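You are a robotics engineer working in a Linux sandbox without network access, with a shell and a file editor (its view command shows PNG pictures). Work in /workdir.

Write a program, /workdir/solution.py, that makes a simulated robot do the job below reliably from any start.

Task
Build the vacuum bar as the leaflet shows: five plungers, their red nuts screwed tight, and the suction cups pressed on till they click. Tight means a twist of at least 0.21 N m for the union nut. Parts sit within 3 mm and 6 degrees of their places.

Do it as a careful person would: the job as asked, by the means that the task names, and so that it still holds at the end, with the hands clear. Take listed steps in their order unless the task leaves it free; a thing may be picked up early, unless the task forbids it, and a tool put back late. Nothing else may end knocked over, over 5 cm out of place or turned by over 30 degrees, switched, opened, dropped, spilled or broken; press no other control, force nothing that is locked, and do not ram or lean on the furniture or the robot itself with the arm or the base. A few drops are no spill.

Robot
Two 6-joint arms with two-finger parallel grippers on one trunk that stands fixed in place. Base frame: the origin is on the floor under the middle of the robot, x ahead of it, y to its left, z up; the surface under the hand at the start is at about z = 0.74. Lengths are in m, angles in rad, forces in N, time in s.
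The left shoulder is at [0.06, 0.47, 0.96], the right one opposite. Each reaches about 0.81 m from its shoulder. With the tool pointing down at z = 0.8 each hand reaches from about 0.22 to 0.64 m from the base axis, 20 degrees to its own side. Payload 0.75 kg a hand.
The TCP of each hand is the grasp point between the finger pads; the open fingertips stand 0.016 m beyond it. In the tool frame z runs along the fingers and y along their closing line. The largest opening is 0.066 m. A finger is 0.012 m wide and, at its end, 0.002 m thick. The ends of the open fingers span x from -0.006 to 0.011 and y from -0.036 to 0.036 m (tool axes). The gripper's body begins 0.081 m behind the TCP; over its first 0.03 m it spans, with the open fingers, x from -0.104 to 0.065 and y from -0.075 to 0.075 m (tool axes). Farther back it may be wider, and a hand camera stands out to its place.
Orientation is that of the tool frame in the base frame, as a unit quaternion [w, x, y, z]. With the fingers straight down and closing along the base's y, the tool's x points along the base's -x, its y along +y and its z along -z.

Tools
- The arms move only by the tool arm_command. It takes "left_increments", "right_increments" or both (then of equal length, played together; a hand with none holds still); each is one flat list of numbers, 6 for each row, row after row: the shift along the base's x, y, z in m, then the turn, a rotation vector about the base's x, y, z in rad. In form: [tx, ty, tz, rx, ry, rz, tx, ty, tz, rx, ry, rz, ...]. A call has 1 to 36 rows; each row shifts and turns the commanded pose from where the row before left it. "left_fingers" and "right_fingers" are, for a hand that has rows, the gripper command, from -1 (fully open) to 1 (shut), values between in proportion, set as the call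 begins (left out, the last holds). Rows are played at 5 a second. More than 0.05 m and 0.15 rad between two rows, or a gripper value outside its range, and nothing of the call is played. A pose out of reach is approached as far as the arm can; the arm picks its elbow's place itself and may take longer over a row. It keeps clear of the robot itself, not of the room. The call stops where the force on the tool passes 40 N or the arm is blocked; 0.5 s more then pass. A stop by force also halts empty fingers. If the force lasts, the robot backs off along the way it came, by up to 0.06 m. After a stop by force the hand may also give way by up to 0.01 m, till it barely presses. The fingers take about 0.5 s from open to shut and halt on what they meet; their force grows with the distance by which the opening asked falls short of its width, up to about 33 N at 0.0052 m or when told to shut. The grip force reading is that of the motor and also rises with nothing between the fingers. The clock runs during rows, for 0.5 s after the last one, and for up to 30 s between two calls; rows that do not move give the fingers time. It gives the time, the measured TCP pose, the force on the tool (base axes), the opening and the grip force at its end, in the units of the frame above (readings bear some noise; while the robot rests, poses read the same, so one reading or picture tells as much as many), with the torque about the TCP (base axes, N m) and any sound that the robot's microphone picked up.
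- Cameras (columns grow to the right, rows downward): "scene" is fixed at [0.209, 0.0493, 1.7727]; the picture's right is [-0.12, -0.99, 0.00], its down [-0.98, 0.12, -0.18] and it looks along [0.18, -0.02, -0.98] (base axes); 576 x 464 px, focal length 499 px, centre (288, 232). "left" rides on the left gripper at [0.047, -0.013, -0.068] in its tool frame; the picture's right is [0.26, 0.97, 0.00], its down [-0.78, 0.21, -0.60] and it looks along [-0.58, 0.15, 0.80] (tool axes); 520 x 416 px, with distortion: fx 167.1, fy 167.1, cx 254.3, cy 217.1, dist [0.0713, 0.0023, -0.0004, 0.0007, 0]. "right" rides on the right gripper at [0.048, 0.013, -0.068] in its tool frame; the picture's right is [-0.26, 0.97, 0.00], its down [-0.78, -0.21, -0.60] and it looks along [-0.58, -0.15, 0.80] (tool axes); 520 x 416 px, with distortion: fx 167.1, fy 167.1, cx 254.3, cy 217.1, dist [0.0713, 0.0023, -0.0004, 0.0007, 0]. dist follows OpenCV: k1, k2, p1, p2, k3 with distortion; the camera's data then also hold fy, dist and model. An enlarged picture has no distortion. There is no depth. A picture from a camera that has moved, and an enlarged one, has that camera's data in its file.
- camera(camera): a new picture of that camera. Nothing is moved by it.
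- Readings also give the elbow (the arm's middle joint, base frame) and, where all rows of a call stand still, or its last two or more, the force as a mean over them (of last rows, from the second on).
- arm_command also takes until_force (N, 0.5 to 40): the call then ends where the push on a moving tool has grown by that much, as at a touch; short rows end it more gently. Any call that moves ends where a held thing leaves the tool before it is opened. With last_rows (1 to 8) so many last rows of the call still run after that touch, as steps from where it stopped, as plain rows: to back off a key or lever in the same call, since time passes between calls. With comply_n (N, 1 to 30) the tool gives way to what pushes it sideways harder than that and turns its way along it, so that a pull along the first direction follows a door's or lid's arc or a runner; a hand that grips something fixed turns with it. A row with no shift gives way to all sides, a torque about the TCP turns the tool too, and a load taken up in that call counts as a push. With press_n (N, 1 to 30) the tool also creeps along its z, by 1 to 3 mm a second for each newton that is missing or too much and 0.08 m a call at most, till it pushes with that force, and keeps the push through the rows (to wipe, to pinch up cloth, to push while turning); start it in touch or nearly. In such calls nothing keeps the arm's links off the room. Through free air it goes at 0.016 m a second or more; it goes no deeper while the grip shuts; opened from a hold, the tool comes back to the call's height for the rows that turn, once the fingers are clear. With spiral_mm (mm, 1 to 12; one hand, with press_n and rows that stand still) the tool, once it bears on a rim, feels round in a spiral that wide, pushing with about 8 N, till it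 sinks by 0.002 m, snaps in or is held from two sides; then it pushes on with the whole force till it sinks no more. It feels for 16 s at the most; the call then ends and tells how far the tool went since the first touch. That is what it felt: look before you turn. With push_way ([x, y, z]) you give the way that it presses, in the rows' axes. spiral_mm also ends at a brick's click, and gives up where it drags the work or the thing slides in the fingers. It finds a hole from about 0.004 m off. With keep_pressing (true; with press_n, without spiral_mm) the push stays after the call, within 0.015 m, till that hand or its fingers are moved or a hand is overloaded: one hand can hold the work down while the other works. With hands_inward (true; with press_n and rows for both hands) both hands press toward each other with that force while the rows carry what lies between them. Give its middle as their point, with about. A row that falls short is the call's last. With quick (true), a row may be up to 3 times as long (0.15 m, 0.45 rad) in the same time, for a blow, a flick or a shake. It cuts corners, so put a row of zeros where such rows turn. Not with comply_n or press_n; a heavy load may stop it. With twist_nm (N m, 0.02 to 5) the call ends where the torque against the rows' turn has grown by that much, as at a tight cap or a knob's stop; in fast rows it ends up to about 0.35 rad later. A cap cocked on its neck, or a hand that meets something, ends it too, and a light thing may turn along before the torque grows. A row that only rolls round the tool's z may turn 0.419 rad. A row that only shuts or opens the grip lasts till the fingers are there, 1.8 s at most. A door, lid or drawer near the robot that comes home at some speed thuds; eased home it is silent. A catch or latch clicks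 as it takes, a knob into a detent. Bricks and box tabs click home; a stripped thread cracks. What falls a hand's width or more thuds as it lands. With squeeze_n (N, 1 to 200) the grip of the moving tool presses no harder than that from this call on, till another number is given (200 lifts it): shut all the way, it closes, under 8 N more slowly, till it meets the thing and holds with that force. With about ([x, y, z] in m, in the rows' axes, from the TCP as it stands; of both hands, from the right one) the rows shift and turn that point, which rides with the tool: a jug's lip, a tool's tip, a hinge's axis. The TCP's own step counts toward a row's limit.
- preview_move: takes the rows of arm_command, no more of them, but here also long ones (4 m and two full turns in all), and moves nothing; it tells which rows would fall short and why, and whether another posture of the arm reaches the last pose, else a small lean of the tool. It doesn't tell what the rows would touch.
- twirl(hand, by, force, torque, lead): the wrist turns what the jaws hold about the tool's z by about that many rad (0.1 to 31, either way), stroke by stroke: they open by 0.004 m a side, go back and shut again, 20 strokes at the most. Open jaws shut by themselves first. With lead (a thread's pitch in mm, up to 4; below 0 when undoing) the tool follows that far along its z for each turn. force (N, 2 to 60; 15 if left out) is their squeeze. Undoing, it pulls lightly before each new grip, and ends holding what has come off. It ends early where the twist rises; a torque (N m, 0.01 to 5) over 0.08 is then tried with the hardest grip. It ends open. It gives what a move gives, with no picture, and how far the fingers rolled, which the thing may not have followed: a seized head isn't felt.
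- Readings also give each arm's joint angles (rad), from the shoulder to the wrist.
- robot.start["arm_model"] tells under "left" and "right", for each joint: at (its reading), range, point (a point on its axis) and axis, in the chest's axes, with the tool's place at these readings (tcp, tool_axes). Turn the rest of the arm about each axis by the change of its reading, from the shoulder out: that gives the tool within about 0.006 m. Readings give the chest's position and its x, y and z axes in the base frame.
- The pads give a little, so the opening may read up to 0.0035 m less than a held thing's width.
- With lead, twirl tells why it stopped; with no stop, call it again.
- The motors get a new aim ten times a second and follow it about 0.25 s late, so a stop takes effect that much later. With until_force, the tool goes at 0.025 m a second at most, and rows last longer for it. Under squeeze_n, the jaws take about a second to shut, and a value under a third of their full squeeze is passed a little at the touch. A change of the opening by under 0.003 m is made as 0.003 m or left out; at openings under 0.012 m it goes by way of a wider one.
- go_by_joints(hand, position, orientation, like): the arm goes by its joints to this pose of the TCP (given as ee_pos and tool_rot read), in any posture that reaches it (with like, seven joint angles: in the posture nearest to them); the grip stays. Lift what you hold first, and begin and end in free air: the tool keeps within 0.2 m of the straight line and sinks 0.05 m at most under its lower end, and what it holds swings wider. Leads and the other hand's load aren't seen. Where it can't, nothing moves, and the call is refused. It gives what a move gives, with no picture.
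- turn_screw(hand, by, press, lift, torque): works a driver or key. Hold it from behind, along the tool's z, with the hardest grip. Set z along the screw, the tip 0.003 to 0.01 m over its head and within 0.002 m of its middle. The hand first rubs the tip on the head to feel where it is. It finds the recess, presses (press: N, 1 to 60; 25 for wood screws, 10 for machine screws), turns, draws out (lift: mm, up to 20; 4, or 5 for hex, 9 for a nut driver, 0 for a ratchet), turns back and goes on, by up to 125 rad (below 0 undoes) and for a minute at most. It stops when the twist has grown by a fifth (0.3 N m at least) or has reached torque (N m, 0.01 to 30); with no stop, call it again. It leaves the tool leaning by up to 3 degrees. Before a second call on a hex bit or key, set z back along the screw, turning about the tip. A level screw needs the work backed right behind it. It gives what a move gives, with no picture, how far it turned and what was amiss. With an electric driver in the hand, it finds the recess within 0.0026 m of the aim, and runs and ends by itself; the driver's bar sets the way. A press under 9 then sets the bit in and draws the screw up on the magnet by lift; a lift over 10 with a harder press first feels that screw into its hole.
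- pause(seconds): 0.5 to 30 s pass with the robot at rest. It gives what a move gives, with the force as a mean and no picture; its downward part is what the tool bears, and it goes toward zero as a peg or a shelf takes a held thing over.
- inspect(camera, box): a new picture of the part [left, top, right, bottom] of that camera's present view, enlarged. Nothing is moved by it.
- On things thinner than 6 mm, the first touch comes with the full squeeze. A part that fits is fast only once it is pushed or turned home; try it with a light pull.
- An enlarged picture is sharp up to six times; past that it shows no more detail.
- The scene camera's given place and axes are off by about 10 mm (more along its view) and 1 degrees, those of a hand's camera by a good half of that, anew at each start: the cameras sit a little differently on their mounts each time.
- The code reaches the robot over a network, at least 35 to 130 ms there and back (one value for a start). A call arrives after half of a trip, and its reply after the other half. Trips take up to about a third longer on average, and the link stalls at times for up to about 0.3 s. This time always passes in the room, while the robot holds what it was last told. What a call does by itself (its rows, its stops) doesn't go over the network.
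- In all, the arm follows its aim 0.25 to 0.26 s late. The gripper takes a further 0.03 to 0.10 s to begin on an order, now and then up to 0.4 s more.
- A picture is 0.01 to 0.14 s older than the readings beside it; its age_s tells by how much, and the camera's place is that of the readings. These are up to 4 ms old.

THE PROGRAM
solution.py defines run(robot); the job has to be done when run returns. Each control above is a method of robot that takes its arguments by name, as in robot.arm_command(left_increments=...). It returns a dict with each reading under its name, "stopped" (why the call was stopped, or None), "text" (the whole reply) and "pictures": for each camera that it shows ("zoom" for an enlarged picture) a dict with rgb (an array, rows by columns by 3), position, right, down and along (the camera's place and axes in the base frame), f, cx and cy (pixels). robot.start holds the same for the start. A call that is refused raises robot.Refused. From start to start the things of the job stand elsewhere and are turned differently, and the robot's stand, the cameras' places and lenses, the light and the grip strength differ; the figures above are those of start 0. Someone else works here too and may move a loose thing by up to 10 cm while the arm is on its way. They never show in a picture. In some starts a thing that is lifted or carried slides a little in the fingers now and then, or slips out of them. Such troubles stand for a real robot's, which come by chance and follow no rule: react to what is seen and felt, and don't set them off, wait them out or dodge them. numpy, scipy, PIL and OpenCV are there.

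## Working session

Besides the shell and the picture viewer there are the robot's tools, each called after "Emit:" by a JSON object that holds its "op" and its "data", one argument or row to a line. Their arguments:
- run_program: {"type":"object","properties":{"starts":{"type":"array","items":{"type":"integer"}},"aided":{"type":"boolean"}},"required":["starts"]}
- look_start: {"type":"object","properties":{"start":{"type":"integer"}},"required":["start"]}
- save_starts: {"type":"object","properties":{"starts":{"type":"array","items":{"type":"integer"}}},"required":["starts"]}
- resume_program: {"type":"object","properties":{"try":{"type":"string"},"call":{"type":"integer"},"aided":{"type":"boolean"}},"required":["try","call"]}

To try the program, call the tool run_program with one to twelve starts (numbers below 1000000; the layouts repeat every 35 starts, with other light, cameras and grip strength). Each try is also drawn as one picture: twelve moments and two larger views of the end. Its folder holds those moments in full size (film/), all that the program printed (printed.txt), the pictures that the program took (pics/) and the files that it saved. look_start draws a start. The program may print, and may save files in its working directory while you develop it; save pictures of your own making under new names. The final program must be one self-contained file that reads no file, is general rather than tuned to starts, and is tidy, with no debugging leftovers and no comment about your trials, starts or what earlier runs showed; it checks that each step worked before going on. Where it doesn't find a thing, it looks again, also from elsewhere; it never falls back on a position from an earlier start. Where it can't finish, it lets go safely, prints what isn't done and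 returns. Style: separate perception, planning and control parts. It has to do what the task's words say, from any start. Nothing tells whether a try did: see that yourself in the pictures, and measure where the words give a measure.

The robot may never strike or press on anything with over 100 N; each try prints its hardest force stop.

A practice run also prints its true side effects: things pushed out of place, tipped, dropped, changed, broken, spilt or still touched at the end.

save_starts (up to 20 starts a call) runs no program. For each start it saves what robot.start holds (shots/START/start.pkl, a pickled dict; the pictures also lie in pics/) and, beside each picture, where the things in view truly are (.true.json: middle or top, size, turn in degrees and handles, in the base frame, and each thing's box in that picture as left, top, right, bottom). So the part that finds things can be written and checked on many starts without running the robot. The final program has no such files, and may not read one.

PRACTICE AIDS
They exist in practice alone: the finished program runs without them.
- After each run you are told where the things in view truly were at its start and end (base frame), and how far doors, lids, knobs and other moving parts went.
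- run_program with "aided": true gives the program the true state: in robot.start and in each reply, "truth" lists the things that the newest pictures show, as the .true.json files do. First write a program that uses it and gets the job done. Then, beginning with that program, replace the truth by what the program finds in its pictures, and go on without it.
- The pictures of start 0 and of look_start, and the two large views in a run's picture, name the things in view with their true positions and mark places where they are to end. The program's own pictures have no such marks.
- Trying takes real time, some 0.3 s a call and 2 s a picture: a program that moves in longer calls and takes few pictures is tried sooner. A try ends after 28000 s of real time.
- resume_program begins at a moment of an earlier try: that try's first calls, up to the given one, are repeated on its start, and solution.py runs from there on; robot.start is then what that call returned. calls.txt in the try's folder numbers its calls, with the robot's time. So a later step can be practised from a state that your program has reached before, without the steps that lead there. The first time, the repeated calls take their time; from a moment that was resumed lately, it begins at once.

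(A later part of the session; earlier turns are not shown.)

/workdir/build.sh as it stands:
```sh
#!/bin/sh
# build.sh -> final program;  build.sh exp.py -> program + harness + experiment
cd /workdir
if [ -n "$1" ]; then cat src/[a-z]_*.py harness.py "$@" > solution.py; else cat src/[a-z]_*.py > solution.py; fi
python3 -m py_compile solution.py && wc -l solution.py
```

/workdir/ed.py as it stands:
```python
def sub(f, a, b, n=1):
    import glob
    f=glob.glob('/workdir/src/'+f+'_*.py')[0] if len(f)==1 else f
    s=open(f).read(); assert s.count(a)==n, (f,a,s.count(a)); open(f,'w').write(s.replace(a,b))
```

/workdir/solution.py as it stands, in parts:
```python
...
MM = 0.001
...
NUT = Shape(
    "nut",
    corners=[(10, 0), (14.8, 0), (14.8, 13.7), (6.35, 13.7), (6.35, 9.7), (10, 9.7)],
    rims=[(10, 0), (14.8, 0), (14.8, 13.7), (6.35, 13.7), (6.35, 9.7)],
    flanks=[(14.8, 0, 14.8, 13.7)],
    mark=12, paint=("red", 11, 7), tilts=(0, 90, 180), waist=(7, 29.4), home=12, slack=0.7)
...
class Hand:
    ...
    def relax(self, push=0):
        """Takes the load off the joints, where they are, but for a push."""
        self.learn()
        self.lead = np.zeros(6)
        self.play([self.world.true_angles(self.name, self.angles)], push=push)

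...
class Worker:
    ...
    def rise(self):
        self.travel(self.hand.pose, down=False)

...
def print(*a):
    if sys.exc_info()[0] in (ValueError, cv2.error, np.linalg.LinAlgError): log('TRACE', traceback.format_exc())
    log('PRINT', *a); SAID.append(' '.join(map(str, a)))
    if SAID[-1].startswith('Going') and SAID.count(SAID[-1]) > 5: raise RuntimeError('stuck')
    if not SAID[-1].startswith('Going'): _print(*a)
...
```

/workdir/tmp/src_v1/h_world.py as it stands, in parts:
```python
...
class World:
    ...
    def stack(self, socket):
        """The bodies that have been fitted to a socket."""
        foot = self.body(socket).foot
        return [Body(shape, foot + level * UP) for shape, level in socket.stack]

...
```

```bash
cd /workdir; cat src/m_control.py; sed -n 1,31p src/a_base.py
```

```text
# ======================================================================
# Control: one arm
# ======================================================================

class Hand:
    """Moves one arm. The poses that it takes and tells are true ones, as the world has them.

    The soft joints trail the pose that they are told, the aim: they sag under the arm's weight,
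    and friction holds each one back till the aim leads it by a certain angle. The hand allows for both.
    """
    SAG = np.array([0, -2.7, -1.6, -5.2, -3.9, 0]) * 1e-3  # radians for each N m of load
    FRICTION = np.array([1.9, 16, 4.8, 1.5, 2.8, 1.4]) * 1e-3  # the lead at which a joint follows
    ROWS_PER_CALL = 36

    def __init__(self, robot, world, name):
        self.robot, self.world, self.name = robot, world, name
        self.arm = world.arms[name]
        self.reply = robot.start
        self.held = None  # the body in the fingers, in the tool's frame
        self.pictured = []  # the joint angles as read with each picture since the last reply
        self.guess_aim()

    # ---- readings

    def reading(self, key):
        return np.array(self.reply[f"{self.name}_{key}"])

    @property
    def angles(self):
        """The joint readings, with what the arm has crept since while at rest."""
        creep = wrap(self.pictured[-1] - self.pictured[0]) if self.pictured else 0
        return self.reading("joint angles")[Arm.JOINTS] * self.arm.mirror + creep

    @property
    def motors(self):
        """The joint readings, less their rounding as far as the camera has shown it."""
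        return self.angles + self.world.rounding(self.name)

    @property
    def gap(self):
        return float(self.reading("finger_gap"))

    @property
    def pose(self):
        return self.world.tool(self.name, self.angles)

    @property
    def camera(self):
        return self.world.camera(self.name, self.angles)

    @property
    def turned_over(self):
        """Whether the wrist has been pushed through its straight posture, and now bends the other way."""
        return self.angles[4] < 0

    @property
    def twist(self):
        """The torque with which the fingers turn something clockwise about the upright."""
        fingers = self.pose.R[:, 2]
        return float(self.reading("wrist_torque") @ fingers / fingers[2])

    def note_reply(self, reply):
        before, self.reply, self.pictured = self.angles, reply, []
        self.world.note_move(self.name, self.angles - before)

    def note_picture(self, view):
        self.pictured.append(self.arm.angles(view.read_pose @ self.arm.mount.inverse()))

    def heard(self, *sounds):
        return any(sound in str(self.reply.get("heard", "")) for sound in sounds)

    def miss(self, pose, point=PINCH):
        """How far to the side a point of the tool is from where a pose would have it."""
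        return length((pose.out(point) - self.pose.out(point))[:2])

    # ---- the aim

    def aim_for(self, motors):
        """The aim that brings the motors to some angles."""
        return self.arm.within_reach(self.arm.pose(motors + self.SAG * self.arm.load(motors) + self.lead), 4 * MM)

    def guess_aim(self):
        """At the start and after a stop, the robot aims so as to stay where it is."""
        self.lead = self.FRICTION * [0, 0.5, 0, 0, 0, 0]
        self.aim = self.aim_for(self.angles)
        self.doubt = 4.0  # the variance of the aim, as a multiple of that of a move's outcome
        self.moved_freely = False

    def learn(self):
        """After a move through free air, corrects the idea of the aim by where the motors have got to."""
        if self.moved_freely:
            gain = self.doubt / (self.doubt + 1)
            self.aim, self.doubt = self.aim.toward(self.aim_for(self.motors), gain), gain
        self.moved_freely = False

    def command(self, rows, gap=None, **options):
        options[f"{self.name}_increments"] = [float(value) for value in np.ravel(rows)]
        if gap is not None:
            options[f"{self.name}_fingers"] = float(np.clip(1 - 2 * gap / MAX_GAP, -1, 1))
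        self.note_reply(self.robot.arm_command(**options))

    def send(self, rows, **options):
        """Plays rows. False if they ended early: at the twist that was asked for, or for want of reach."""
        rows = np.round(rows, 4)
        for first in range(0, len(rows), self.ROWS_PER_CALL):
            self.command(rows[first:first + self.ROWS_PER_CALL], **options)
            stopped = self.reply["stopped"]
            if stopped or "out of reach" in self.reply["text"]:
                self.guess_aim()
                if stopped and "torque grew" not in stopped:
                    raise Mishap(f"the {self.name} arm stopped: {stopped}")
                return False
        for row in rows:
            self.aim = Pose(self.aim.p + row[:3], rot(row[3:]) @ self.aim.R)
        return True

    # ---- moves

    def grip(self, gap, rest=3, **options):
        self.learn()
        self.send(np.zeros((rest, 6)), gap=gap, **options)

    def roll(self, angle, **options):
        """Turns the tool about its own axis, by the last joint alone."""
        self.learn()
        count = int(abs(angle) / 0.41) + 1
        return self.send([np.r_[0, 0, 0, self.aim.R[:, 2] * angle / count]] * count, **options)

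    def play(self, path, rest=0, push=None, **options):
        """Follows a path of true joint angles. With a push (newtons, downward or a vector) it is to touch something."""
        self.learn()
        steps = [self.motors] + [angles - self.world.bias(self.name, angles) for angles in path]
        strain = self.arm.strain(steps[-1], push if np.ndim(push) else -(push or 0) * UP)
        aim, rows = self.aim, []
        for before, after in zip(steps, steps[1:]):
            self.lead = np.clip(self.lead + 8 * (after - before) + strain, -self.FRICTION, self.FRICTION)
            last, aim = aim, self.aim_for(after + strain)
            step = last.step_to(aim)
            count = int(max(length(step[:3]) / 0.049, length(step[3:]) / 0.149)) + 1
            rows += [step / count] * count
        self.doubt += 0.1 + min(length(steps[-1] - steps[0]), 0.6)
        done = self.send(rows + [np.zeros(6)] * rest, **options)
        self.moved_freely = done and push is None
        return done

    def unwind(self, pose):
        """Brings a wrist that has turned over back to its usual posture, on the way to a pose in free air."""
        self.move(self.pose.shifted(max(pose.p[2] - self.pose.p[2], 0) * UP))
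        like = np.zeros(7)
        like[Arm.JOINTS] = self.arm.angles(pose) * self.arm.mirror
        orientation = np.roll(Rotation.from_matrix(pose.R).as_quat(), 1)
        self.note_reply(self.robot.go_by_joints(hand=self.name, position=pose.p.tolist(),
                                                orientation=orientation.tolist(), like=like.tolist()))
        self.guess_aim()

    def relax(self, push=0):
        """Takes the load off the joints, where they are, but for a push."""
        self.learn()
        self.lead = np.zeros(6)
        self.play([self.world.true_angles(self.name, self.angles)], push=push)

    def line(self, start, goal, pace=0.03):
        """Joint angles along a straight way, at most `pace` apart, and closer toward the end."""
        step = start.step_to(goal)
        count = int(1.5 * max(length(step[:3]) / pace, length(step[3:]) / 0.11)) + 1
        shares = np.sin(np.linspace(0, np.pi / 2, count + 1)[1:])
        return [self.arm.angles(self.arm.within_reach(start.toward(goal, share))) for share in shares]

    def move(self, pose, pace=0.03, **options):
        """Goes straight up or down to a pose, making up for any small miss to the side at the outset."""
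        start = pose.shifted((self.pose.p[2] - pose.p[2]) * UP)
        return self.play(self.line(start, pose, pace), **options)

    def lower(self, pose, slack):
        """Takes a short step down, with a light push if it lags. False if something holds it up."""
        for push in (None, 3):
            in_reach = self.move(pose, 0.01, push=push)
            if self.pose.p[2] < pose.p[2] + slack:
                return True
            if not in_reach:
                raise Mishap(f"the {self.name} hand can't reach so far")
            self.moved_freely = False
        return False

    def swivel(self, centre, angle, **options):
        """Turns the tool clockwise about the upright through a point."""
        start = self.pose
        turns = np.linspace(0, -angle, int(abs(angle) / 0.125) + 2)[1:]
        return self.play([self.arm.angles(start.turned(turn * UP, centre)) for turn in turns], **options)

    def settle(self, pose, tolerance):
        """Goes to a pose that is near, in up to three goes."""
        for _ in range(3):
            if self.miss(pose) < tolerance and abs(self.pose.p[2] - pose.p[2]) < 1.5 * tolerance:
                break
            self.move(pose, 0.01)
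"""Builds the vacuum bar: five plungers, five union nuts, five suction cups.

Parts of this file: geometry, perception, estimation, planning, control, job.
Lengths are in metres and angles in radians unless a name says otherwise.
"""
import contextlib
import copy
import functools
import itertools

import cv2
import numpy as np
from scipy.optimize import linear_sum_assignment
from scipy.spatial.transform import Rotation

MM = 0.001
DEG = np.pi / 180
X, Y, UP = np.eye(3)
HANDS = ("left", "right")
TABLE_Z = 0.74
MAX_GAP = 66 * MM


class Mishap(Exception):
    """A step didn't go as planned; the job can look again and go on."""


class Unfinished(Exception):
    """The job can't be finished."""
```

```bash
cd /workdir; sed -n 12,70p src/h_world.py; cat ed.py; cat lint.py | head -20
```

```text
class Fitting:
    """A part on a socket, its foot at some level above the bar."""

    def __init__(self, shape, stack, level):
        self.shape, self.stack, self.level, self.slots = shape, stack, level, stack.slots
        self.axis = UP
        self.turned = 0.0  # how far it has been screwed down
        self.fast = False  # whether it is known to be home for good
        self.straightenings = 0

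    @property
    def tilt(self):
        return angle_between(self.axis, UP)

    def body(self, state):
        return Body(self.shape, self.stack.foot(state) + self.level * UP, self.axis)


class Stack:
    """A socket with all that is on it. Its slots hold the bar's x, y and yaw, and the table's height."""

    def __init__(self, slots, number):
        self.slots, self.number, self.parts = slots, number, []

    @staticmethod
    def shape_of(parts):
        return SOCKET.carrying(tuple((part.shape, round(part.level, 4)) for part in parts)) if parts else SOCKET

    @property
    def shape(self):
        return self.shape_of(self.parts)

    @property
    def wanted(self):
        """The kind of part that goes on next, or None."""
        return (*ORDER, None)[len(self.parts)]

    def foot(self, state):
        x, y, yaw, table = state[self.slots]
        return [x, y, table + BAR_TOP] + (self.number - 2) * SOCKET_PITCH * heading(yaw)

    def body(self, state):
        return Body(self.shape, self.foot(state))

    def bearing(self, shape, level=None):
        """A part as it would sit on this socket: at a level, or else home."""
        return Fitting(shape, self, shape.home if level is None else level)


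class World:
    """A Kalman filter over the errors of the arms and cameras and the places of the things.

    Each arm has a bias in its joints (offset, sag under load and scale), a camera that sits a
    little off its mount, and the rounding of its readings, which is drawn anew with each move.
    """
    OFFSET, BIAS, MOUNT, ROUNDING = slice(0, 6), slice(0, 18), slice(18, 24), slice(24, 30)
    GATE = 20  # squared deviations beyond which a sighting is not of the thing expected

def sub(f, a, b, n=1):
    import glob
    f=glob.glob('/workdir/src/'+f+'_*.py')[0] if len(f)==1 else f
    s=open(f).read(); assert s.count(a)==n, (f,a,s.count(a)); open(f,'w').write(s.replace(a,b))
import ast, builtins, sys, glob, re
src=''.join(open(f).read() for f in sorted(glob.glob('/workdir/src/[a-z]_*.py')))
import symtable
t=symtable.symtable(src,'s','exec'); top={s.get_name() for s in t.get_symbols() if s.is_assigned() or s.is_imported() or s.is_namespace()}
def walk(t):
    for s in t.get_symbols():
        if s.is_global() and s.is_referenced() and s.get_name() not in top and not hasattr(builtins,s.get_name()): print('undefined',s.get_name(),'in',t.get_name())
        if t.get_type()=='function' and s.is_local() and not s.is_referenced() and not s.is_parameter() and s.get_name()[0]!='_' and not any(s.get_name() in c.get_identifiers() for c in t.get_children()): print('unused local',s.get_name(),t.get_name())
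    for c in t.get_children(): walk(c)
walk(t)
tree=ast.parse(src)
defs=set(); 
for n in ast.walk(tree):
    if isinstance(n,(ast.FunctionDef,ast.ClassDef)): defs.add(n.name)
    if isinstance(n,ast.Attribute) and isinstance(n.ctx,ast.Store): defs.add(n.attr)
    if isinstance(n,ast.ClassDef):
        for b in n.body:
            if isinstance(b,ast.Assign):
                for x in ast.walk(b):
                    if isinstance(x,ast.Name) and isinstance(x.ctx,ast.Store): defs.add(x.id)
```

```bash
cd /workdir; cat > tmp/e60.py <<'EOF'
from ed import sub
sub('i', 'class Eye:\n    """Looks through', '''# ======================================================================
# Perception: looking through a hand's camera
# ======================================================================

class Eye:
    """Looks through''')
sub('h', '''        self.turned = 0.0  # how far it has been screwed down
''', '''        self.turned = 0.0  # how far it has been screwed down
        self.twist = 0.0  # the highest twist that was read in its last stroke
''')
sub('p', '''        hand.relax(push)
        twist, start,''', '''        hand.relax(push)
        nut.twist, twist, start,''')
sub('p', '''narrowest, sliding_off = 0.0, hand.pose, hand.gap, hand.gap - 2 * MM''', '''narrowest, sliding_off = 0.0, 0.0, hand.pose, hand.gap, hand.gap - 2 * MM''')
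sub('p', '''            arc, nut.turned = arc - step, nut.turned + step
''', '''            arc, nut.turned, nut.twist = arc - step, nut.turned + step, max(nut.twist, hand.twist)
''')
sub('p', '''        nut.level = NUT.home
        self.rise()
''', '''        print(f"The nut on socket {stack.number + 1} is tight; the twist read up to {nut.twist:.2f} N m.")
        nut.level = NUT.home
        self.rise()
''')
EOF
./py tmp/e60.py; tail -c 200 src/h_world.py | cat -A | tail -4; head -8 src/i_eye.py; python3 lint.py; ./build.sh; grep -n -B4 "^# Perception: looking" solution.py; awk 'length>120' solution.py | head
```

```text
        keep = np.eye(len(self.state)) - gain @ slopes$
        self.cover = keep @ self.cover @ keep.T + gain @ noise @ gain.T$
$
$
# ======================================================================
# Perception: looking through a hand's camera
# ======================================================================

class Eye:
    """Looks through one hand's camera, and tells the world what it sees."""
    FAINT, GOOD = 0.3, 0.38  # scores of fits: enough to show that a known thing is there, and to measure it
    CLEAR, SURE = 0.45, 0.55  # enough for a new thing, and to look no further
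unused local guess locate
unused local around table_beside
unused local spread __init__
unused local grow match
unused local thing match
unused local camera screen_for
unused local sight screen_for
unused local hidden scan
unused local fits scan
unused local hidden fit_stacks
unused local view fit_stacks
unused local forms sight_held
unused local step sight_held
unused local cells clearance
unused local axes rests
unused local half rests
unused local now early_move
unused local start swivel
unused local good outcome
never used run
attr? start 1769
attr? Refused 2375
attr? arm_command 1851
attr? go_by_joints 1903
attr? suppress 2213
attr? start 2372
attr? suppress 2489
attr? inspect 1105
2511 solution.py
1070-        self.cover = keep @ self.cover @ keep.T + gain @ noise @ gain.T
1071-
1072-
1073-# ======================================================================
1074:# Perception: looking through a hand's camera
```

```bash
cd /workdir; cat > tmp/e61.py <<'EOF'
from ed import sub
sub('p', '''        nut.twist, twist, start, narrowest, sliding_off = 0.0, 0.0, hand.pose, hand.gap, hand.gap - 2 * MM
''', '''        nut.twist = twist = 0.0
        start, narrowest, sliding_off = hand.pose, hand.gap, hand.gap - 2 * MM
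''')
EOF
./py tmp/e61.py; ./build.sh; rm -rf tmp/src_v9; cp -r src tmp/src_v9; cp solution.py tmp/solution_v9.py; grep -n "print(\|open(" solution.py; df -h /workdir | tail -1
```

```text
2512 solution.py
2306:        print(f"The nut on socket {stack.number + 1} is tight; the twist read up to {nut.twist:.2f} N m.")
2484:                print("Going on after:", mishap)
2510:        print("Giving up:", reason)
2512:    print(job.outcome())
/dev/vda        252G   27G   55G  34% /
```

Emit:
{"op": "run_program", "data": {
  "starts": [20,21,22,23,24,25,26,27,28,29,30,31],
  "aided": false
}}

```text
start 20: the program ran to its end; ended at 1013 s after 723 calls; force stops 0; side effects: none; picture: runs/025_start20/film.png
truly, at the start (base frame, m): vacuum bar middle [0.429, 0.026, 0.773], turned -90.0 degrees; spring plunger middle [0.572, 0.223, 0.769], turned 97.0 degrees; spring plunger middle [0.579, 0.051, 0.769], turned -36.0 degrees; spring plunger middle [0.285, 0.004, 0.769], turned -37.0 degrees; spring plunger middle [0.523, -0.03, 0.769], turned -149.0 degrees; spring plunger middle [0.516, 0.009, 0.769], turned -87.0 degrees; union nut middle [0.522, 0.314, 0.747], turned -138.0 degrees; suction cup middle [0.554, -0.33, 0.752], turned -101.0 degrees; union nut middle [0.239, -0.005, 0.747], turned 5.0 degrees; suction cup middle [0.579, -0.197, 0.752], turned 28.0 degrees; union nut middle [0.481, -0.197, 0.747], turned -114.0 degrees; suction cup middle [0.513, -0.089, 0.752], turned 62.0 degrees; union nut middle [0.312, 0.083, 0.747], turned 153.0 degrees; suction cup middle [0.287, -0.291, 0.752], turned -136.0 degrees; union nut middle [0.294, -0.129, 0.747], turned -109.0 degrees; suction cup middle [0.434, -0.306, 0.752], turned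 -49.0 degrees
truly, at the end (base frame, m): vacuum bar middle [0.408, 0.003, 0.773], turned -88.0 degrees; spring plunger middle [0.403, 0.143, 0.819], turned 84.0 degrees; spring plunger middle [0.41, -0.067, 0.819], turned -52.0 degrees; spring plunger middle [0.412, -0.137, 0.819], turned -55.0 degrees; spring plunger middle [0.406, 0.074, 0.819], turned -91.0 degrees; union nut middle [0.403, 0.143, 0.807], turned -111.0 degrees; suction cup middle [0.41, -0.067, 0.853], turned -65.0 degrees; union nut middle [0.406, 0.073, 0.807], turned -67.0 degrees; suction cup middle [0.405, 0.074, 0.853], turned 98.0 degrees; union nut middle [0.41, -0.067, 0.807], turned -94.0 degrees; suction cup middle [0.408, 0.003, 0.853], turned 67.0 degrees; union nut middle [0.408, 0.003, 0.807], turned 128.0 degrees; suction cup middle [0.403, 0.143, 0.853], turned -66.0 degrees; union nut middle [0.413, -0.137, 0.807], turned -151.0 degrees; suction cup middle [0.412, -0.137, 0.853], turned -30.0 degrees; plunger holder middle [0.418, 0.253, 0.748], turned -90.0 degrees
The nut on socket 3 is tight; the twist read up to 0.55 N m.
The nut on socket 2 is tight; the twist read up to 0.45 N m.
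The nut on socket 1 is tight; the twist read up to 0.50 N m.
The nut on socket 5 is tight; the twist read up to 0.51 N m.
The nut on socket 4 is tight; the twist read up to 0.41 N m.
Going on after: a cup isn't seen on its socket
Done: all plungers are in, their nuts tight and their cups on.

start 21: the program ran to its end; ended at 1346 s after 934 calls; force stops 0; side effects: none; picture: runs/025_start21/film.png
truly, at the start (base frame, m): vacuum bar middle [0.531, -0.099, 0.773], turned -90.0 degrees; spring plunger middle [0.434, 0.178, 0.769], turned 63.0 degrees; spring plunger middle [0.352, 0.282, 0.769], turned -107.0 degrees; spring plunger middle [0.345, 0.244, 0.769], turned 69.0 degrees; spring plunger middle [0.5, 0.144, 0.748], turned 6.0 degrees; spring plunger middle [0.451, 0.05, 0.769], turned -18.0 degrees; union nut middle [0.392, 0.052, 0.747], turned -177.0 degrees; suction cup middle [0.669, -0.345, 0.752], turned 101.0 degrees; union nut middle [0.344, 0.078, 0.747], turned 84.0 degrees; suction cup middle [0.644, -0.209, 0.752], turned 91.0 degrees; union nut middle [0.386, -0.055, 0.747], turned 167.0 degrees; suction cup middle [0.617, -0.072, 0.752], turned 102.0 degrees; union nut middle [0.31, 0.164, 0.747], turned -14.0 degrees; suction cup middle [0.298, -0.069, 0.752], turned -103.0 degrees; union nut middle [0.629, 0.065, 0.747], turned 54.0 degrees; suction cup middle [0.314, -0.157, 0.752], turned 138.0 degrees
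truly, at the end (base frame, m): vacuum bar middle [0.529, -0.1, 0.773], turned -89.0 degrees; spring plunger middle [0.527, -0.03, 0.819], turned 99.0 degrees; spring plunger middle [0.53, -0.169, 0.819], turned 167.0 degrees; spring plunger middle [0.527, 0.04, 0.819], turned 124.0 degrees; spring plunger middle [0.532, -0.239, 0.819], turned 163.0 degrees; spring plunger middle [0.529, -0.099, 0.819], turned -27.0 degrees; union nut middle [0.53, -0.17, 0.807], turned 141.0 degrees; suction cup middle [0.528, -0.1, 0.852], turned 130.0 degrees; union nut middle [0.529, -0.1, 0.807], turned -7.0 degrees; suction cup middle [0.527, -0.03, 0.853], turned 116.0 degrees; union nut middle [0.532, -0.24, 0.807], turned 127.0 degrees; suction cup middle [0.527, 0.04, 0.852], turned -120.0 degrees; union nut middle [0.526, 0.04, 0.807], turned 27.0 degrees; suction cup middle [0.531, -0.169, 0.853], turned -167.0 degrees; union nut middle [0.528, -0.03, 0.807], turned 50.0 degrees; suction cup middle [0.532, -0.239, 0.853], turned 108.0 degrees
The nut on socket 5 is tight; the twist read up to 0.36 N m.
The nut on socket 3 is tight; the twist read up to 0.51 N m.
The nut on socket 2 is tight; the twist read up to 0.47 N m.
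The nut on socket 1 is tight; the twist read up to 0.49 N m.
The nut on socket 4 is tight; the twist read up to 0.40 N m.
Done: all plungers are in, their nuts tight and their cups on.

start 22: the program ran to its end; ended at 1329 s after 896 calls; force stops 0; side effects: none; picture: runs/025_start22/film.png
truly, at the start (base frame, m): vacuum bar middle [0.53, 0.084, 0.773], turned -88.0 degrees; spring plunger middle [0.734, 0.304, 0.769], turned -174.0 degrees; spring plunger middle [0.514, 0.302, 0.769], turned -131.0 degrees; spring plunger middle [0.373, 0.137, 0.769], turned 134.0 degrees; spring plunger middle [0.394, 0.417, 0.769], turned 86.0 degrees; spring plunger middle [0.421, 0.102, 0.769], turned -9.0 degrees; union nut middle [0.711, 0.24, 0.747], turned 178.0 degrees; suction cup middle [0.405, 0.003, 0.752], turned -134.0 degrees; union nut middle [0.43, -0.063, 0.747], turned -5.0 degrees; suction cup middle [0.553, -0.146, 0.752], turned -164.0 degrees; union nut middle [0.366, -0.222, 0.747], turned -3.0 degrees; suction cup middle [0.566, -0.206, 0.752], turned -169.0 degrees; union nut middle [0.622, 0.16, 0.747], turned -81.0 degrees; suction cup middle [0.347, -0.038, 0.752], turned 64.0 degrees; union nut middle [0.455, -0.136, 0.747], turned 34.0 degrees; suction cup middle [0.479, -0.246, 0.752], turned 47.0 degrees
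truly, at the end (base frame, m): vacuum bar middle [0.528, 0.088, 0.773], turned -88.0 degrees; spring plunger middle [0.53, 0.018, 0.819], turned 147.0 degrees; spring plunger middle [0.528, 0.087, 0.819], turned -126.0 degrees; spring plunger middle [0.522, 0.227, 0.819], turned 76.0 degrees; union nut middle [0.528, 0.088, 0.807], turned 123.0 degrees; suction cup middle [0.525, 0.157, 0.853], turned -119.0 degrees; union nut middle [0.525, 0.157, 0.807], turned -39.0 degrees; suction cup middle [0.53, 0.018, 0.853], turned 167.0 degrees; union nut middle [0.532, -0.052, 0.807], turned 45.0 degrees; suction cup middle [0.522, 0.227, 0.853], turned -113.0 degrees; union nut middle [0.523, 0.227, 0.807], turned -95.0 degrees; suction cup middle [0.528, 0.087, 0.852], turned 93.0 degrees; union nut middle [0.53, 0.018, 0.807], turned 42.0 degrees; suction cup middle [0.532, -0.052, 0.853], turned 108.0 degrees; plunger holder middle [0.518, 0.353, 0.748], turned -90.0 degrees
The nut on socket 2 is tight; the twist read up to 0.26 N m.
The nut on socket 1 is tight; the twist read up to 0.18 N m.
The nut on socket 4 is tight; the twist read up to 0.42 N m.
The nut on socket 3 is tight; the twist read up to 0.24 N m.
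The nut on socket 5 is tight; the twist read up to 0.41 N m.
Done: all plungers are in, their nuts tight and their cups on.

start 23: the program ran to its end; ended at 1075 s after 758 calls; force stops 0; side effects: none; picture: runs/025_start23/film.png
truly, at the start (base frame, m): vacuum bar middle [0.463, 0.081, 0.773], turned -94.0 degrees; spring plunger middle [0.28, 0.303, 0.769], turned -179.0 degrees; spring plunger middle [0.568, 0.161, 0.769], turned -63.0 degrees; spring plunger middle [0.315, 0.264, 0.769], turned 155.0 degrees; spring plunger middle [0.333, 0.223, 0.769], turned 109.0 degrees; spring plunger middle [0.44, 0.4, 0.769], turned 78.0 degrees; union nut middle [0.297, 0.101, 0.747], turned -156.0 degrees; suction cup middle [0.532, -0.238, 0.752], turned 6.0 degrees; union nut middle [0.262, 0.251, 0.747], turned -77.0 degrees; suction cup middle [0.405, -0.252, 0.752], turned -121.0 degrees; union nut middle [0.362, 0.121, 0.747], turned 137.0 degrees; suction cup middle [0.604, -0.235, 0.752], turned -172.0 degrees; union nut middle [0.327, 0.018, 0.747], turned 175.0 degrees; suction cup middle [0.339, -0.086, 0.752], turned -3.0 degrees; union nut middle [0.502, -0.161, 0.747], turned -2.0 degrees; suction cup middle [0.346, -0.23, 0.752], turned -46.0 degrees
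truly, at the end (base frame, m): vacuum bar middle [0.46, 0.079, 0.773], turned -97.0 degrees; spring plunger middle [0.46, 0.079, 0.819], turned -136.0 degrees; spring plunger middle [0.477, 0.218, 0.819], turned 171.0 degrees; spring plunger middle [0.468, 0.148, 0.819], turned 120.0 degrees; union nut middle [0.468, 0.149, 0.807], turned -165.0 degrees; suction cup middle [0.451, 0.01, 0.853], turned 6.0 degrees; union nut middle [0.477, 0.218, 0.807], turned -72.0 degrees; suction cup middle [0.443, -0.059, 0.852], turned -166.0 degrees; union nut middle [0.46, 0.079, 0.807], turned 152.0 degrees; suction cup middle [0.46, 0.079, 0.853], turned -178.0 degrees; union nut middle [0.451, 0.01, 0.807], turned 178.0 degrees; suction cup middle [0.468, 0.148, 0.852], turned 21.0 degrees; union nut middle [0.443, -0.06, 0.807], turned -105.0 degrees; suction cup middle [0.477, 0.218, 0.852], turned 15.0 degrees; plunger holder middle [0.418, 0.353, 0.748], turned -90.0 degrees
The nut on socket 2 is tight; the twist read up to 0.37 N m.
The nut on socket 3 is tight; the twist read up to 0.55 N m.
Going on after: a nut isn't where it was
The nut on socket 1 is tight; the twist read up to 0.44 N m.
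The nut on socket 4 is tight; the twist read up to 0.44 N m.
The nut on socket 5 is tight; the twist read up to 0.54 N m.
Done: all plungers are in, their nuts tight and their cups on.

start 24: the program ran to its end; ended at 1098 s after 782 calls; force stops 0; side effects: none; picture: runs/025_start24/film.png
truly, at the start (base frame, m): vacuum bar middle [0.485, 0.019, 0.773], turned -87.0 degrees; spring plunger middle [0.587, 0.034, 0.769], turned 61.0 degrees; spring plunger middle [0.712, 0.301, 0.769], turned 58.0 degrees; spring plunger middle [0.309, 0.192, 0.769], turned 34.0 degrees; spring plunger middle [0.644, -0.037, 0.769], turned -40.0 degrees; spring plunger middle [0.302, 0.302, 0.769], turned -78.0 degrees; union nut middle [0.293, 0.051, 0.747], turned -57.0 degrees; suction cup middle [0.356, -0.081, 0.752], turned 57.0 degrees; union nut middle [0.349, -0.28, 0.747], turned -92.0 degrees; suction cup middle [0.523, -0.259, 0.752], turned -45.0 degrees; union nut middle [0.365, 0.063, 0.747], turned -15.0 degrees; suction cup middle [0.623, -0.349, 0.752], turned 6.0 degrees; union nut middle [0.425, -0.258, 0.747], turned -66.0 degrees; suction cup middle [0.345, -0.151, 0.752], turned -125.0 degrees; union nut middle [0.63, -0.156, 0.747], turned 171.0 degrees; suction cup middle [0.607, -0.246, 0.752], turned 64.0 degrees
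truly, at the end (base frame, m): vacuum bar middle [0.481, 0.02, 0.773], turned -86.0 degrees; spring plunger middle [0.485, -0.05, 0.819], turned 66.0 degrees; spring plunger middle [0.481, 0.02, 0.819], turned 27.0 degrees; spring plunger middle [0.476, 0.09, 0.819], turned 19.0 degrees; spring plunger middle [0.49, -0.12, 0.819], turned 53.0 degrees; spring plunger middle [0.472, 0.159, 0.819], turned -87.0 degrees; union nut middle [0.477, 0.09, 0.807], turned -54.0 degrees; suction cup middle [0.472, 0.159, 0.852], turned 87.0 degrees; union nut middle [0.49, -0.12, 0.807], turned -112.0 degrees; suction cup middle [0.49, -0.12, 0.853], turned 9.0 degrees; union nut middle [0.472, 0.159, 0.807], turned -21.0 degrees; suction cup middle [0.481, 0.02, 0.853], turned 58.0 degrees; union nut middle [0.485, -0.05, 0.807], turned -119.0 degrees; suction cup middle [0.477, 0.089, 0.853], turned -90.0 degrees; union nut middle [0.481, 0.02, 0.807], turned 130.0 degrees; suction cup middle [0.485, -0.05, 0.853], turned 95.0 degrees
The nut on socket 2 is tight; the twist read up to 0.42 N m.
The nut on socket 3 is tight; the twist read up to 0.35 N m.
The nut on socket 4 is tight; the twist read up to 0.61 N m.
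Going on after: a nut isn't where it was
The nut on socket 5 is tight; the twist read up to 0.54 N m.
The nut on socket 1 is tight; the twist read up to 0.43 N m.
Done: all plungers are in, their nuts tight and their cups on.

start 25: the program ran to its end; ended at 928 s after 684 calls; force stops 0; side effects: none; picture: runs/025_start25/film.png
truly, at the start (base frame, m): vacuum bar middle [0.446, 0.102, 0.773], turned -90.0 degrees; spring plunger middle [0.556, 0.391, 0.769], turned 110.0 degrees; spring plunger middle [0.534, 0.094, 0.769], turned 177.0 degrees; spring plunger middle [0.329, 0.215, 0.769], turned 167.0 degrees; spring plunger middle [0.538, 0.174, 0.769], turned 161.0 degrees; spring plunger middle [0.357, 0.322, 0.769], turned 160.0 degrees; union nut middle [0.277, 0.129, 0.747], turned -47.0 degrees; suction cup middle [0.571, -0.003, 0.752], turned -123.0 degrees; union nut middle [0.462, 0.322, 0.747], turned 156.0 degrees; suction cup middle [0.296, 0.071, 0.752], turned 118.0 degrees; union nut middle [0.536, 0.222, 0.747], turned -21.0 degrees; suction cup middle [0.319, -0.067, 0.752], turned -38.0 degrees; union nut middle [0.323, -0.129, 0.747], turned -3.0 degrees; suction cup middle [0.401, -0.17, 0.752], turned -35.0 degrees; union nut middle [0.259, 0.291, 0.747], turned -63.0 degrees; suction cup middle [0.362, 0.117, 0.752], turned -162.0 degrees
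truly, at the end (base frame, m): vacuum bar middle [0.443, 0.105, 0.773], turned -91.0 degrees; spring plunger middle [0.443, 0.105, 0.819], turned 68.0 degrees; spring plunger middle [0.44, -0.035, 0.819], turned 160.0 degrees; spring plunger middle [0.446, 0.244, 0.819], turned -169.0 degrees; spring plunger middle [0.442, 0.035, 0.819], turned 109.0 degrees; spring plunger middle [0.444, 0.175, 0.819], turned 138.0 degrees; union nut middle [0.443, 0.105, 0.807], turned -83.0 degrees; suction cup middle [0.442, 0.035, 0.852], turned -109.0 degrees; union nut middle [0.446, 0.245, 0.807], turned 32.0 degrees; suction cup middle [0.443, 0.105, 0.853], turned 142.0 degrees; union nut middle [0.441, 0.035, 0.807], turned -79.0 degrees; suction cup middle [0.446, 0.244, 0.853], turned -4.0 degrees; union nut middle [0.44, -0.035, 0.807], turned -20.0 degrees; suction cup middle [0.44, -0.035, 0.852], turned -10.0 degrees; union nut middle [0.444, 0.175, 0.807], turned -94.0 degrees; suction cup middle [0.444, 0.175, 0.852], turned -126.0 degrees
The nut on socket 2 is tight; the twist read up to 0.44 N m.
The nut on socket 1 is tight; the twist read up to 0.41 N m.
The nut on socket 3 is tight; the twist read up to 0.46 N m.
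The nut on socket 5 is tight; the twist read up to 0.50 N m.
The nut on socket 4 is tight; the twist read up to 0.55 N m.
Done: all plungers are in, their nuts tight and their cups on.

start 26: the program ran to its end; ended at 962 s after 677 calls; force stops 0; side effects: none; picture: runs/025_start26/film.png
truly, at the start (base frame, m): vacuum bar middle [0.427, 0.095, 0.773], turned -87.0 degrees; spring plunger middle [0.335, 0.175, 0.769], turned -168.0 degrees; spring plunger middle [0.606, 0.341, 0.769], turned -150.0 degrees; spring plunger middle [0.512, 0.244, 0.769], turned 62.0 degrees; spring plunger middle [0.395, 0.342, 0.769], turned 129.0 degrees; spring plunger middle [0.539, 0.343, 0.769], turned 44.0 degrees; union nut middle [0.262, 0.28, 0.747], turned 10.0 degrees; suction cup middle [0.598, -0.109, 0.752], turned 57.0 degrees; union nut middle [0.34, 0.324, 0.747], turned 63.0 degrees; suction cup middle [0.481, -0.152, 0.752], turned -93.0 degrees; union nut middle [0.372, -0.166, 0.747], turned 151.0 degrees; suction cup middle [0.34, -0.001, 0.752], turned 0.0 degrees; union nut middle [0.242, 0.004, 0.747], turned -165.0 degrees; suction cup middle [0.333, 0.055, 0.752], turned -142.0 degrees; union nut middle [0.566, 0.144, 0.747], turned -13.0 degrees; suction cup middle [0.587, 0.089, 0.752], turned -95.0 degrees
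truly, at the end (base frame, m): vacuum bar middle [0.423, 0.098, 0.773], turned -88.0 degrees; spring plunger middle [0.423, 0.098, 0.819], turned 35.0 degrees; union nut middle [0.421, 0.168, 0.807], turned -4.0 degrees; suction cup middle [0.425, 0.029, 0.853], turned 77.0 degrees; union nut middle [0.419, 0.238, 0.807], turned 12.0 degrees; suction cup middle [0.427, -0.041, 0.853], turned -73.0 degrees; union nut middle [0.427, -0.042, 0.807], turned 125.0 degrees; suction cup middle [0.421, 0.168, 0.852], turned 119.0 degrees; union nut middle [0.423, 0.098, 0.807], turned 162.0 degrees; suction cup middle [0.419, 0.239, 0.853], turned -98.0 degrees; union nut middle [0.425, 0.028, 0.807], turned -59.0 degrees; suction cup middle [0.423, 0.098, 0.852], turned -105.0 degrees; plunger holder middle [0.418, 0.403, 0.748], turned -90.0 degrees
The nut on socket 2 is tight; the twist read up to 0.42 N m.
The nut on socket 1 is tight; the twist read up to 0.69 N m.
The nut on socket 3 is tight; the twist read up to 0.48 N m.
The nut on socket 5 is tight; the twist read up to 0.51 N m.
The nut on socket 4 is tight; the twist read up to 0.45 N m.
Done: all plungers are in, their nuts tight and their cups on.

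start 27: the program ran to its end; ended at 1410 s after 958 calls; force stops 0; side effects: none; picture: runs/025_start27/film.png
truly, at the start (base frame, m): vacuum bar middle [0.527, 0.042, 0.773], turned -91.0 degrees; spring plunger middle [0.682, 0.339, 0.769], turned 99.0 degrees; spring plunger middle [0.659, 0.055, 0.769], turned -108.0 degrees; spring plunger middle [0.351, 0.11, 0.769], turned -52.0 degrees; spring plunger middle [0.424, 0.004, 0.769], turned -130.0 degrees; spring plunger middle [0.692, 0.27, 0.769], turned -119.0 degrees; union nut middle [0.357, 0.202, 0.747], turned 8.0 degrees; suction cup middle [0.476, -0.291, 0.752], turned 6.0 degrees; union nut middle [0.415, -0.059, 0.747], turned 1.0 degrees; suction cup middle [0.354, -0.044, 0.752], turned -16.0 degrees; union nut middle [0.344, 0.264, 0.747], turned -35.0 degrees; suction cup middle [0.619, -0.084, 0.752], turned -54.0 degrees; union nut middle [0.543, -0.205, 0.747], turned 144.0 degrees; suction cup middle [0.72, -0.274, 0.752], turned -69.0 degrees; union nut middle [0.408, 0.079, 0.747], turned -35.0 degrees; suction cup middle [0.356, -0.195, 0.752], turned 44.0 degrees
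truly, at the end (base frame, m): vacuum bar middle [0.524, 0.042, 0.773], turned -91.0 degrees; spring plunger middle [0.526, 0.112, 0.819], turned 71.0 degrees; spring plunger middle [0.522, -0.028, 0.819], turned -140.0 degrees; spring plunger middle [0.528, 0.182, 0.819], turned -23.0 degrees; spring plunger middle [0.521, -0.098, 0.819], turned -143.0 degrees; spring plunger middle [0.524, 0.042, 0.819], turned -150.0 degrees; union nut middle [0.526, 0.112, 0.807], turned -87.0 degrees; suction cup middle [0.522, -0.028, 0.852], turned -23.0 degrees; union nut middle [0.524, 0.042, 0.807], turned -41.0 degrees; suction cup middle [0.528, 0.182, 0.853], turned 3.0 degrees; union nut middle [0.527, 0.182, 0.807], turned -52.0 degrees; suction cup middle [0.526, 0.112, 0.853], turned -119.0 degrees; union nut middle [0.52, -0.098, 0.807], turned 115.0 degrees; suction cup middle [0.524, 0.042, 0.852], turned -24.0 degrees; union nut middle [0.522, -0.028, 0.807], turned -51.0 degrees; suction cup middle [0.521, -0.098, 0.853], turned -6.0 degrees
The nut on socket 2 is tight; the twist read up to 0.20 N m.
The nut on socket 3 is tight; the twist read up to 0.46 N m.
The nut on socket 1 is tight; the twist read up to 0.44 N m.
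The nut on socket 4 is tight; the twist read up to 0.39 N m.
The nut on socket 5 is tight; the twist read up to 0.44 N m.
Done: all plungers are in, their nuts tight and their cups on.

start 28: the program ran to its end; ended at 1153 s after 836 calls; force stops 0; side effects: none; picture: runs/025_start28/film.png
truly, at the start (base frame, m): vacuum bar middle [0.503, -0.05, 0.773], turned -91.0 degrees; spring plunger middle [0.282, 0.165, 0.769], turned -81.0 degrees; spring plunger middle [0.363, 0.3, 0.769], turned -12.0 degrees; spring plunger middle [0.375, 0.253, 0.769], turned -13.0 degrees; spring plunger middle [0.579, 0.04, 0.769], turned -41.0 degrees; spring plunger middle [0.595, 0.124, 0.769], turned 44.0 degrees; union nut middle [0.353, 0.12, 0.747], turned 134.0 degrees; suction cup middle [0.354, -0.267, 0.752], turned -29.0 degrees; union nut middle [0.508, 0.266, 0.747], turned -1.0 degrees; suction cup middle [0.627, -0.145, 0.752], turned 54.0 degrees; union nut middle [0.408, -0.041, 0.747], turned 81.0 degrees; suction cup middle [0.472, -0.285, 0.752], turned -140.0 degrees; union nut middle [0.295, -0.278, 0.747], turned 50.0 degrees; suction cup middle [0.637, -0.09, 0.752], turned -100.0 degrees; union nut middle [0.365, -0.139, 0.747], turned -125.0 degrees; suction cup middle [0.525, -0.358, 0.752], turned -30.0 degrees
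truly, at the end (base frame, m): vacuum bar middle [0.5, -0.052, 0.773], turned -91.0 degrees; spring plunger middle [0.498, -0.122, 0.819], turned -117.0 degrees; spring plunger middle [0.496, -0.192, 0.819], turned -53.0 degrees; spring plunger middle [0.503, 0.088, 0.819], turned -60.0 degrees; union nut middle [0.501, 0.018, 0.807], turned 55.0 degrees; suction cup middle [0.497, -0.192, 0.853], turned -22.0 degrees; union nut middle [0.503, 0.088, 0.807], turned 26.0 degrees; suction cup middle [0.502, 0.018, 0.853], turned 75.0 degrees; union nut middle [0.5, -0.052, 0.807], turned 58.0 degrees; suction cup middle [0.498, -0.122, 0.852], turned -149.0 degrees; union nut middle [0.496, -0.192, 0.807], turned -38.0 degrees; suction cup middle [0.503, 0.087, 0.852], turned -92.0 degrees; union nut middle [0.498, -0.122, 0.807], turned -154.0 degrees; suction cup middle [0.5, -0.052, 0.853], turned 35.0 degrees
The nut on socket 4 is tight; the twist read up to 0.31 N m.
The nut on socket 3 is tight; the twist read up to 0.42 N m.
The nut on socket 5 is tight; the twist read up to 0.43 N m.
The nut on socket 2 is tight; the twist read up to 0.40 N m.
The nut on socket 1 is tight; the twist read up to 0.50 N m.
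Done: all plungers are in, their nuts tight and their cups on.

start 29: the program ran to its end; ended at 1112 s after 812 calls; force stops 0; side effects: none; picture: runs/025_start29/film.png
truly, at the start (base frame, m): vacuum bar middle [0.472, 0.077, 0.773], turned -91.0 degrees; spring plunger middle [0.395, 0.041, 0.769], turned -111.0 degrees; spring plunger middle [0.302, 0.324, 0.769], turned 101.0 degrees; spring plunger middle [0.408, 0.299, 0.769], turned 157.0 degrees; spring plunger middle [0.627, 0.048, 0.769], turned 37.0 degrees; spring plunger middle [0.619, 0.294, 0.769], turned 55.0 degrees; union nut middle [0.338, 0.035, 0.747], turned 29.0 degrees; suction cup middle [0.34, -0.099, 0.752], turned -41.0 degrees; union nut middle [0.631, 0.237, 0.747], turned -149.0 degrees; suction cup middle [0.402, -0.158, 0.752], turned 71.0 degrees; union nut middle [0.582, 0.183, 0.747], turned 2.0 degrees; suction cup middle [0.574, -0.086, 0.752], turned 151.0 degrees; union nut middle [0.328, -0.172, 0.747], turned -102.0 degrees; suction cup middle [0.321, -0.034, 0.752], turned -34.0 degrees; union nut middle [0.333, 0.162, 0.747], turned -62.0 degrees; suction cup middle [0.459, -0.19, 0.752], turned -42.0 degrees
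truly, at the end (base frame, m): vacuum bar middle [0.469, 0.078, 0.773], turned -92.0 degrees; spring plunger middle [0.47, 0.078, 0.819], turned 123.0 degrees; spring plunger middle [0.464, -0.062, 0.819], turned 39.0 degrees; spring plunger middle [0.467, 0.008, 0.819], turned 20.0 degrees; union nut middle [0.475, 0.218, 0.807], turned 34.0 degrees; suction cup middle [0.472, 0.148, 0.853], turned -3.0 degrees; union nut middle [0.467, 0.008, 0.807], turned 156.0 degrees; suction cup middle [0.464, -0.062, 0.853], turned 65.0 degrees; union nut middle [0.469, 0.078, 0.807], turned -21.0 degrees; suction cup middle [0.47, 0.078, 0.853], turned 140.0 degrees; union nut middle [0.464, -0.062, 0.807], turned 43.0 degrees; suction cup middle [0.475, 0.218, 0.853], turned 21.0 degrees; union nut middle [0.472, 0.148, 0.807], turned -91.0 degrees; suction cup middle [0.467, 0.008, 0.853], turned -72.0 degrees; plunger holder middle [0.468, 0.353, 0.748], turned -90.0 degrees
The nut on socket 2 is tight; the twist read up to 0.39 N m.
The nut on socket 1 is tight; the twist read up to 0.47 N m.
The nut on socket 3 is tight; the twist read up to 0.52 N m.
The nut on socket 4 is tight; the twist read up to 0.52 N m.
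The nut on socket 5 is tight; the twist read up to 0.49 N m.
Done: all plungers are in, their nuts tight and their cups on.

start 30: the program ran to its end; ended at 1238 s after 886 calls; force stops 0; side effects: none; picture: runs/025_start30/film.png
truly, at the start (base frame, m): vacuum bar middle [0.488, 0.078, 0.773], turned -90.0 degrees; spring plunger middle [0.577, 0.281, 0.769], turned 32.0 degrees; spring plunger middle [0.387, -0.006, 0.769], turned -177.0 degrees; spring plunger middle [0.627, 0.205, 0.769], turned 21.0 degrees; spring plunger middle [0.574, 0.148, 0.769], turned -126.0 degrees; spring plunger middle [0.609, -0.003, 0.769], turned 100.0 degrees; union nut middle [0.364, 0.064, 0.747], turned -70.0 degrees; suction cup middle [0.308, -0.14, 0.752], turned -79.0 degrees; union nut middle [0.381, -0.057, 0.747], turned -81.0 degrees; suction cup middle [0.549, -0.153, 0.752], turned 176.0 degrees; union nut middle [0.411, 0.153, 0.747], turned -94.0 degrees; suction cup middle [0.424, -0.17, 0.752], turned 128.0 degrees; union nut middle [0.579, 0.079, 0.747], turned 64.0 degrees; suction cup middle [0.44, -0.249, 0.752], turned 147.0 degrees; union nut middle [0.309, 0.102, 0.747], turned 153.0 degrees; suction cup middle [0.594, -0.066, 0.752], turned 59.0 degrees
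truly, at the end (base frame, m): vacuum bar middle [0.487, 0.082, 0.773], turned -92.0 degrees; spring plunger middle [0.489, 0.151, 0.819], turned 14.0 degrees; spring plunger middle [0.483, -0.058, 0.819], turned 170.0 degrees; spring plunger middle [0.487, 0.081, 0.819], turned -144.0 degrees; spring plunger middle [0.486, 0.012, 0.819], turned 72.0 degrees; union nut middle [0.485, 0.012, 0.807], turned -106.0 degrees; suction cup middle [0.489, 0.151, 0.852], turned -44.0 degrees; union nut middle [0.483, -0.058, 0.807], turned -128.0 degrees; suction cup middle [0.486, 0.012, 0.854], turned -154.0 degrees; union nut middle [0.487, 0.082, 0.807], turned -146.0 degrees; suction cup middle [0.483, -0.058, 0.853], turned 164.0 degrees; union nut middle [0.49, 0.152, 0.807], turned 51.0 degrees; suction cup middle [0.492, 0.222, 0.853], turned -142.0 degrees; union nut middle [0.492, 0.222, 0.807], turned 161.0 degrees; suction cup middle [0.487, 0.082, 0.853], turned 46.0 degrees; plunger holder middle [0.468, 0.353, 0.748], turned -90.0 degrees
Going on after: a nut isn't where it was
The nut on socket 2 is tight; the twist read up to 0.45 N m.
The nut on socket 1 is tight; the twist read up to 0.61 N m.
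The nut on socket 3 is tight; the twist read up to 0.43 N m.
The nut on socket 4 is tight; the twist read up to 0.44 N m.
The nut on socket 5 is tight; the twist read up to 0.52 N m.
Done: all plungers are in, their nuts tight and their cups on.

start 31: the program ran to its end; ended at 1298 s after 920 calls; force stops 2, the hardest at 40 N; side effects: none; picture: runs/025_start31/film.png
truly, at the start (base frame, m): vacuum bar middle [0.462, 0.015, 0.773], turned -89.0 degrees; spring plunger middle [0.383, 0.308, 0.769], turned -174.0 degrees; spring plunger middle [0.696, 0.248, 0.769], turned -40.0 degrees; spring plunger middle [0.544, 0.082, 0.769], turned 45.0 degrees; spring plunger middle [0.575, 0.343, 0.769], turned 108.0 degrees; spring plunger middle [0.541, 0.157, 0.769], turned 86.0 degrees; union nut middle [0.292, 0.043, 0.747], turned 98.0 degrees; suction cup middle [0.457, -0.36, 0.752], turned -57.0 degrees; union nut middle [0.624, 0.028, 0.747], turned -174.0 degrees; suction cup middle [0.485, -0.3, 0.752], turned -121.0 degrees; union nut middle [0.309, 0.127, 0.747], turned -27.0 degrees; suction cup middle [0.335, -0.16, 0.752], turned -150.0 degrees; union nut middle [0.381, 0.076, 0.747], turned -3.0 degrees; suction cup middle [0.62, -0.271, 0.752], turned 66.0 degrees; union nut middle [0.34, 0.011, 0.747], turned 89.0 degrees; suction cup middle [0.485, -0.206, 0.752], turned -90.0 degrees
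truly, at the end (base frame, m): vacuum bar middle [0.46, 0.017, 0.773], turned -90.0 degrees; spring plunger middle [0.46, 0.087, 0.819], turned 165.0 degrees; spring plunger middle [0.46, -0.123, 0.819], turned -115.0 degrees; spring plunger middle [0.459, -0.053, 0.819], turned 19.0 degrees; spring plunger middle [0.461, 0.157, 0.819], turned 81.0 degrees; spring plunger middle [0.46, 0.017, 0.819], turned 62.0 degrees; union nut middle [0.459, -0.053, 0.807], turned 99.0 degrees; suction cup middle [0.405, -0.307, 0.759], turned 174.0 degrees; union nut middle [0.46, 0.017, 0.807], turned -164.0 degrees; suction cup middle [0.46, -0.123, 0.853], turned -90.0 degrees; union nut middle [0.461, 0.157, 0.807], turned -30.0 degrees; suction cup middle [0.46, 0.087, 0.853], turned -99.0 degrees; union nut middle [0.46, 0.087, 0.807], turned 87.0 degrees; suction cup middle [0.46, 0.017, 0.852], turned 96.0 degrees; union nut middle [0.459, -0.123, 0.807], turned 48.0 degrees; suction cup middle [0.459, -0.053, 0.853], turned -125.0 degrees
The nut on socket 2 is tight; the twist read up to 0.44 N m.
The nut on socket 1 is tight; the twist read up to 0.40 N m.
The nut on socket 5 is tight; the twist read up to 0.48 N m.
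The nut on socket 4 is tight; the twist read up to 0.50 N m.
Going on after: the left arm stopped: stopped in row 7 (left hand): the force on the tool passed its limit at 40 N (the readings are from after the stop); the commanded pose is now the measured one
Going on after: the left arm stopped: stopped in row 5 (left hand): the force on the tool passed its limit at 40 N (the readings are from after the stop); the commanded pose is now the measured one
The nut on socket 3 is tight; the twist read up to 0.46 N m.
Going on after: a cup isn't where it was
Giving up: a cup isn't to be seen
Not done: 0 plungers aren't in, 0 nuts aren't tight, 1 cups aren't on straight.
```

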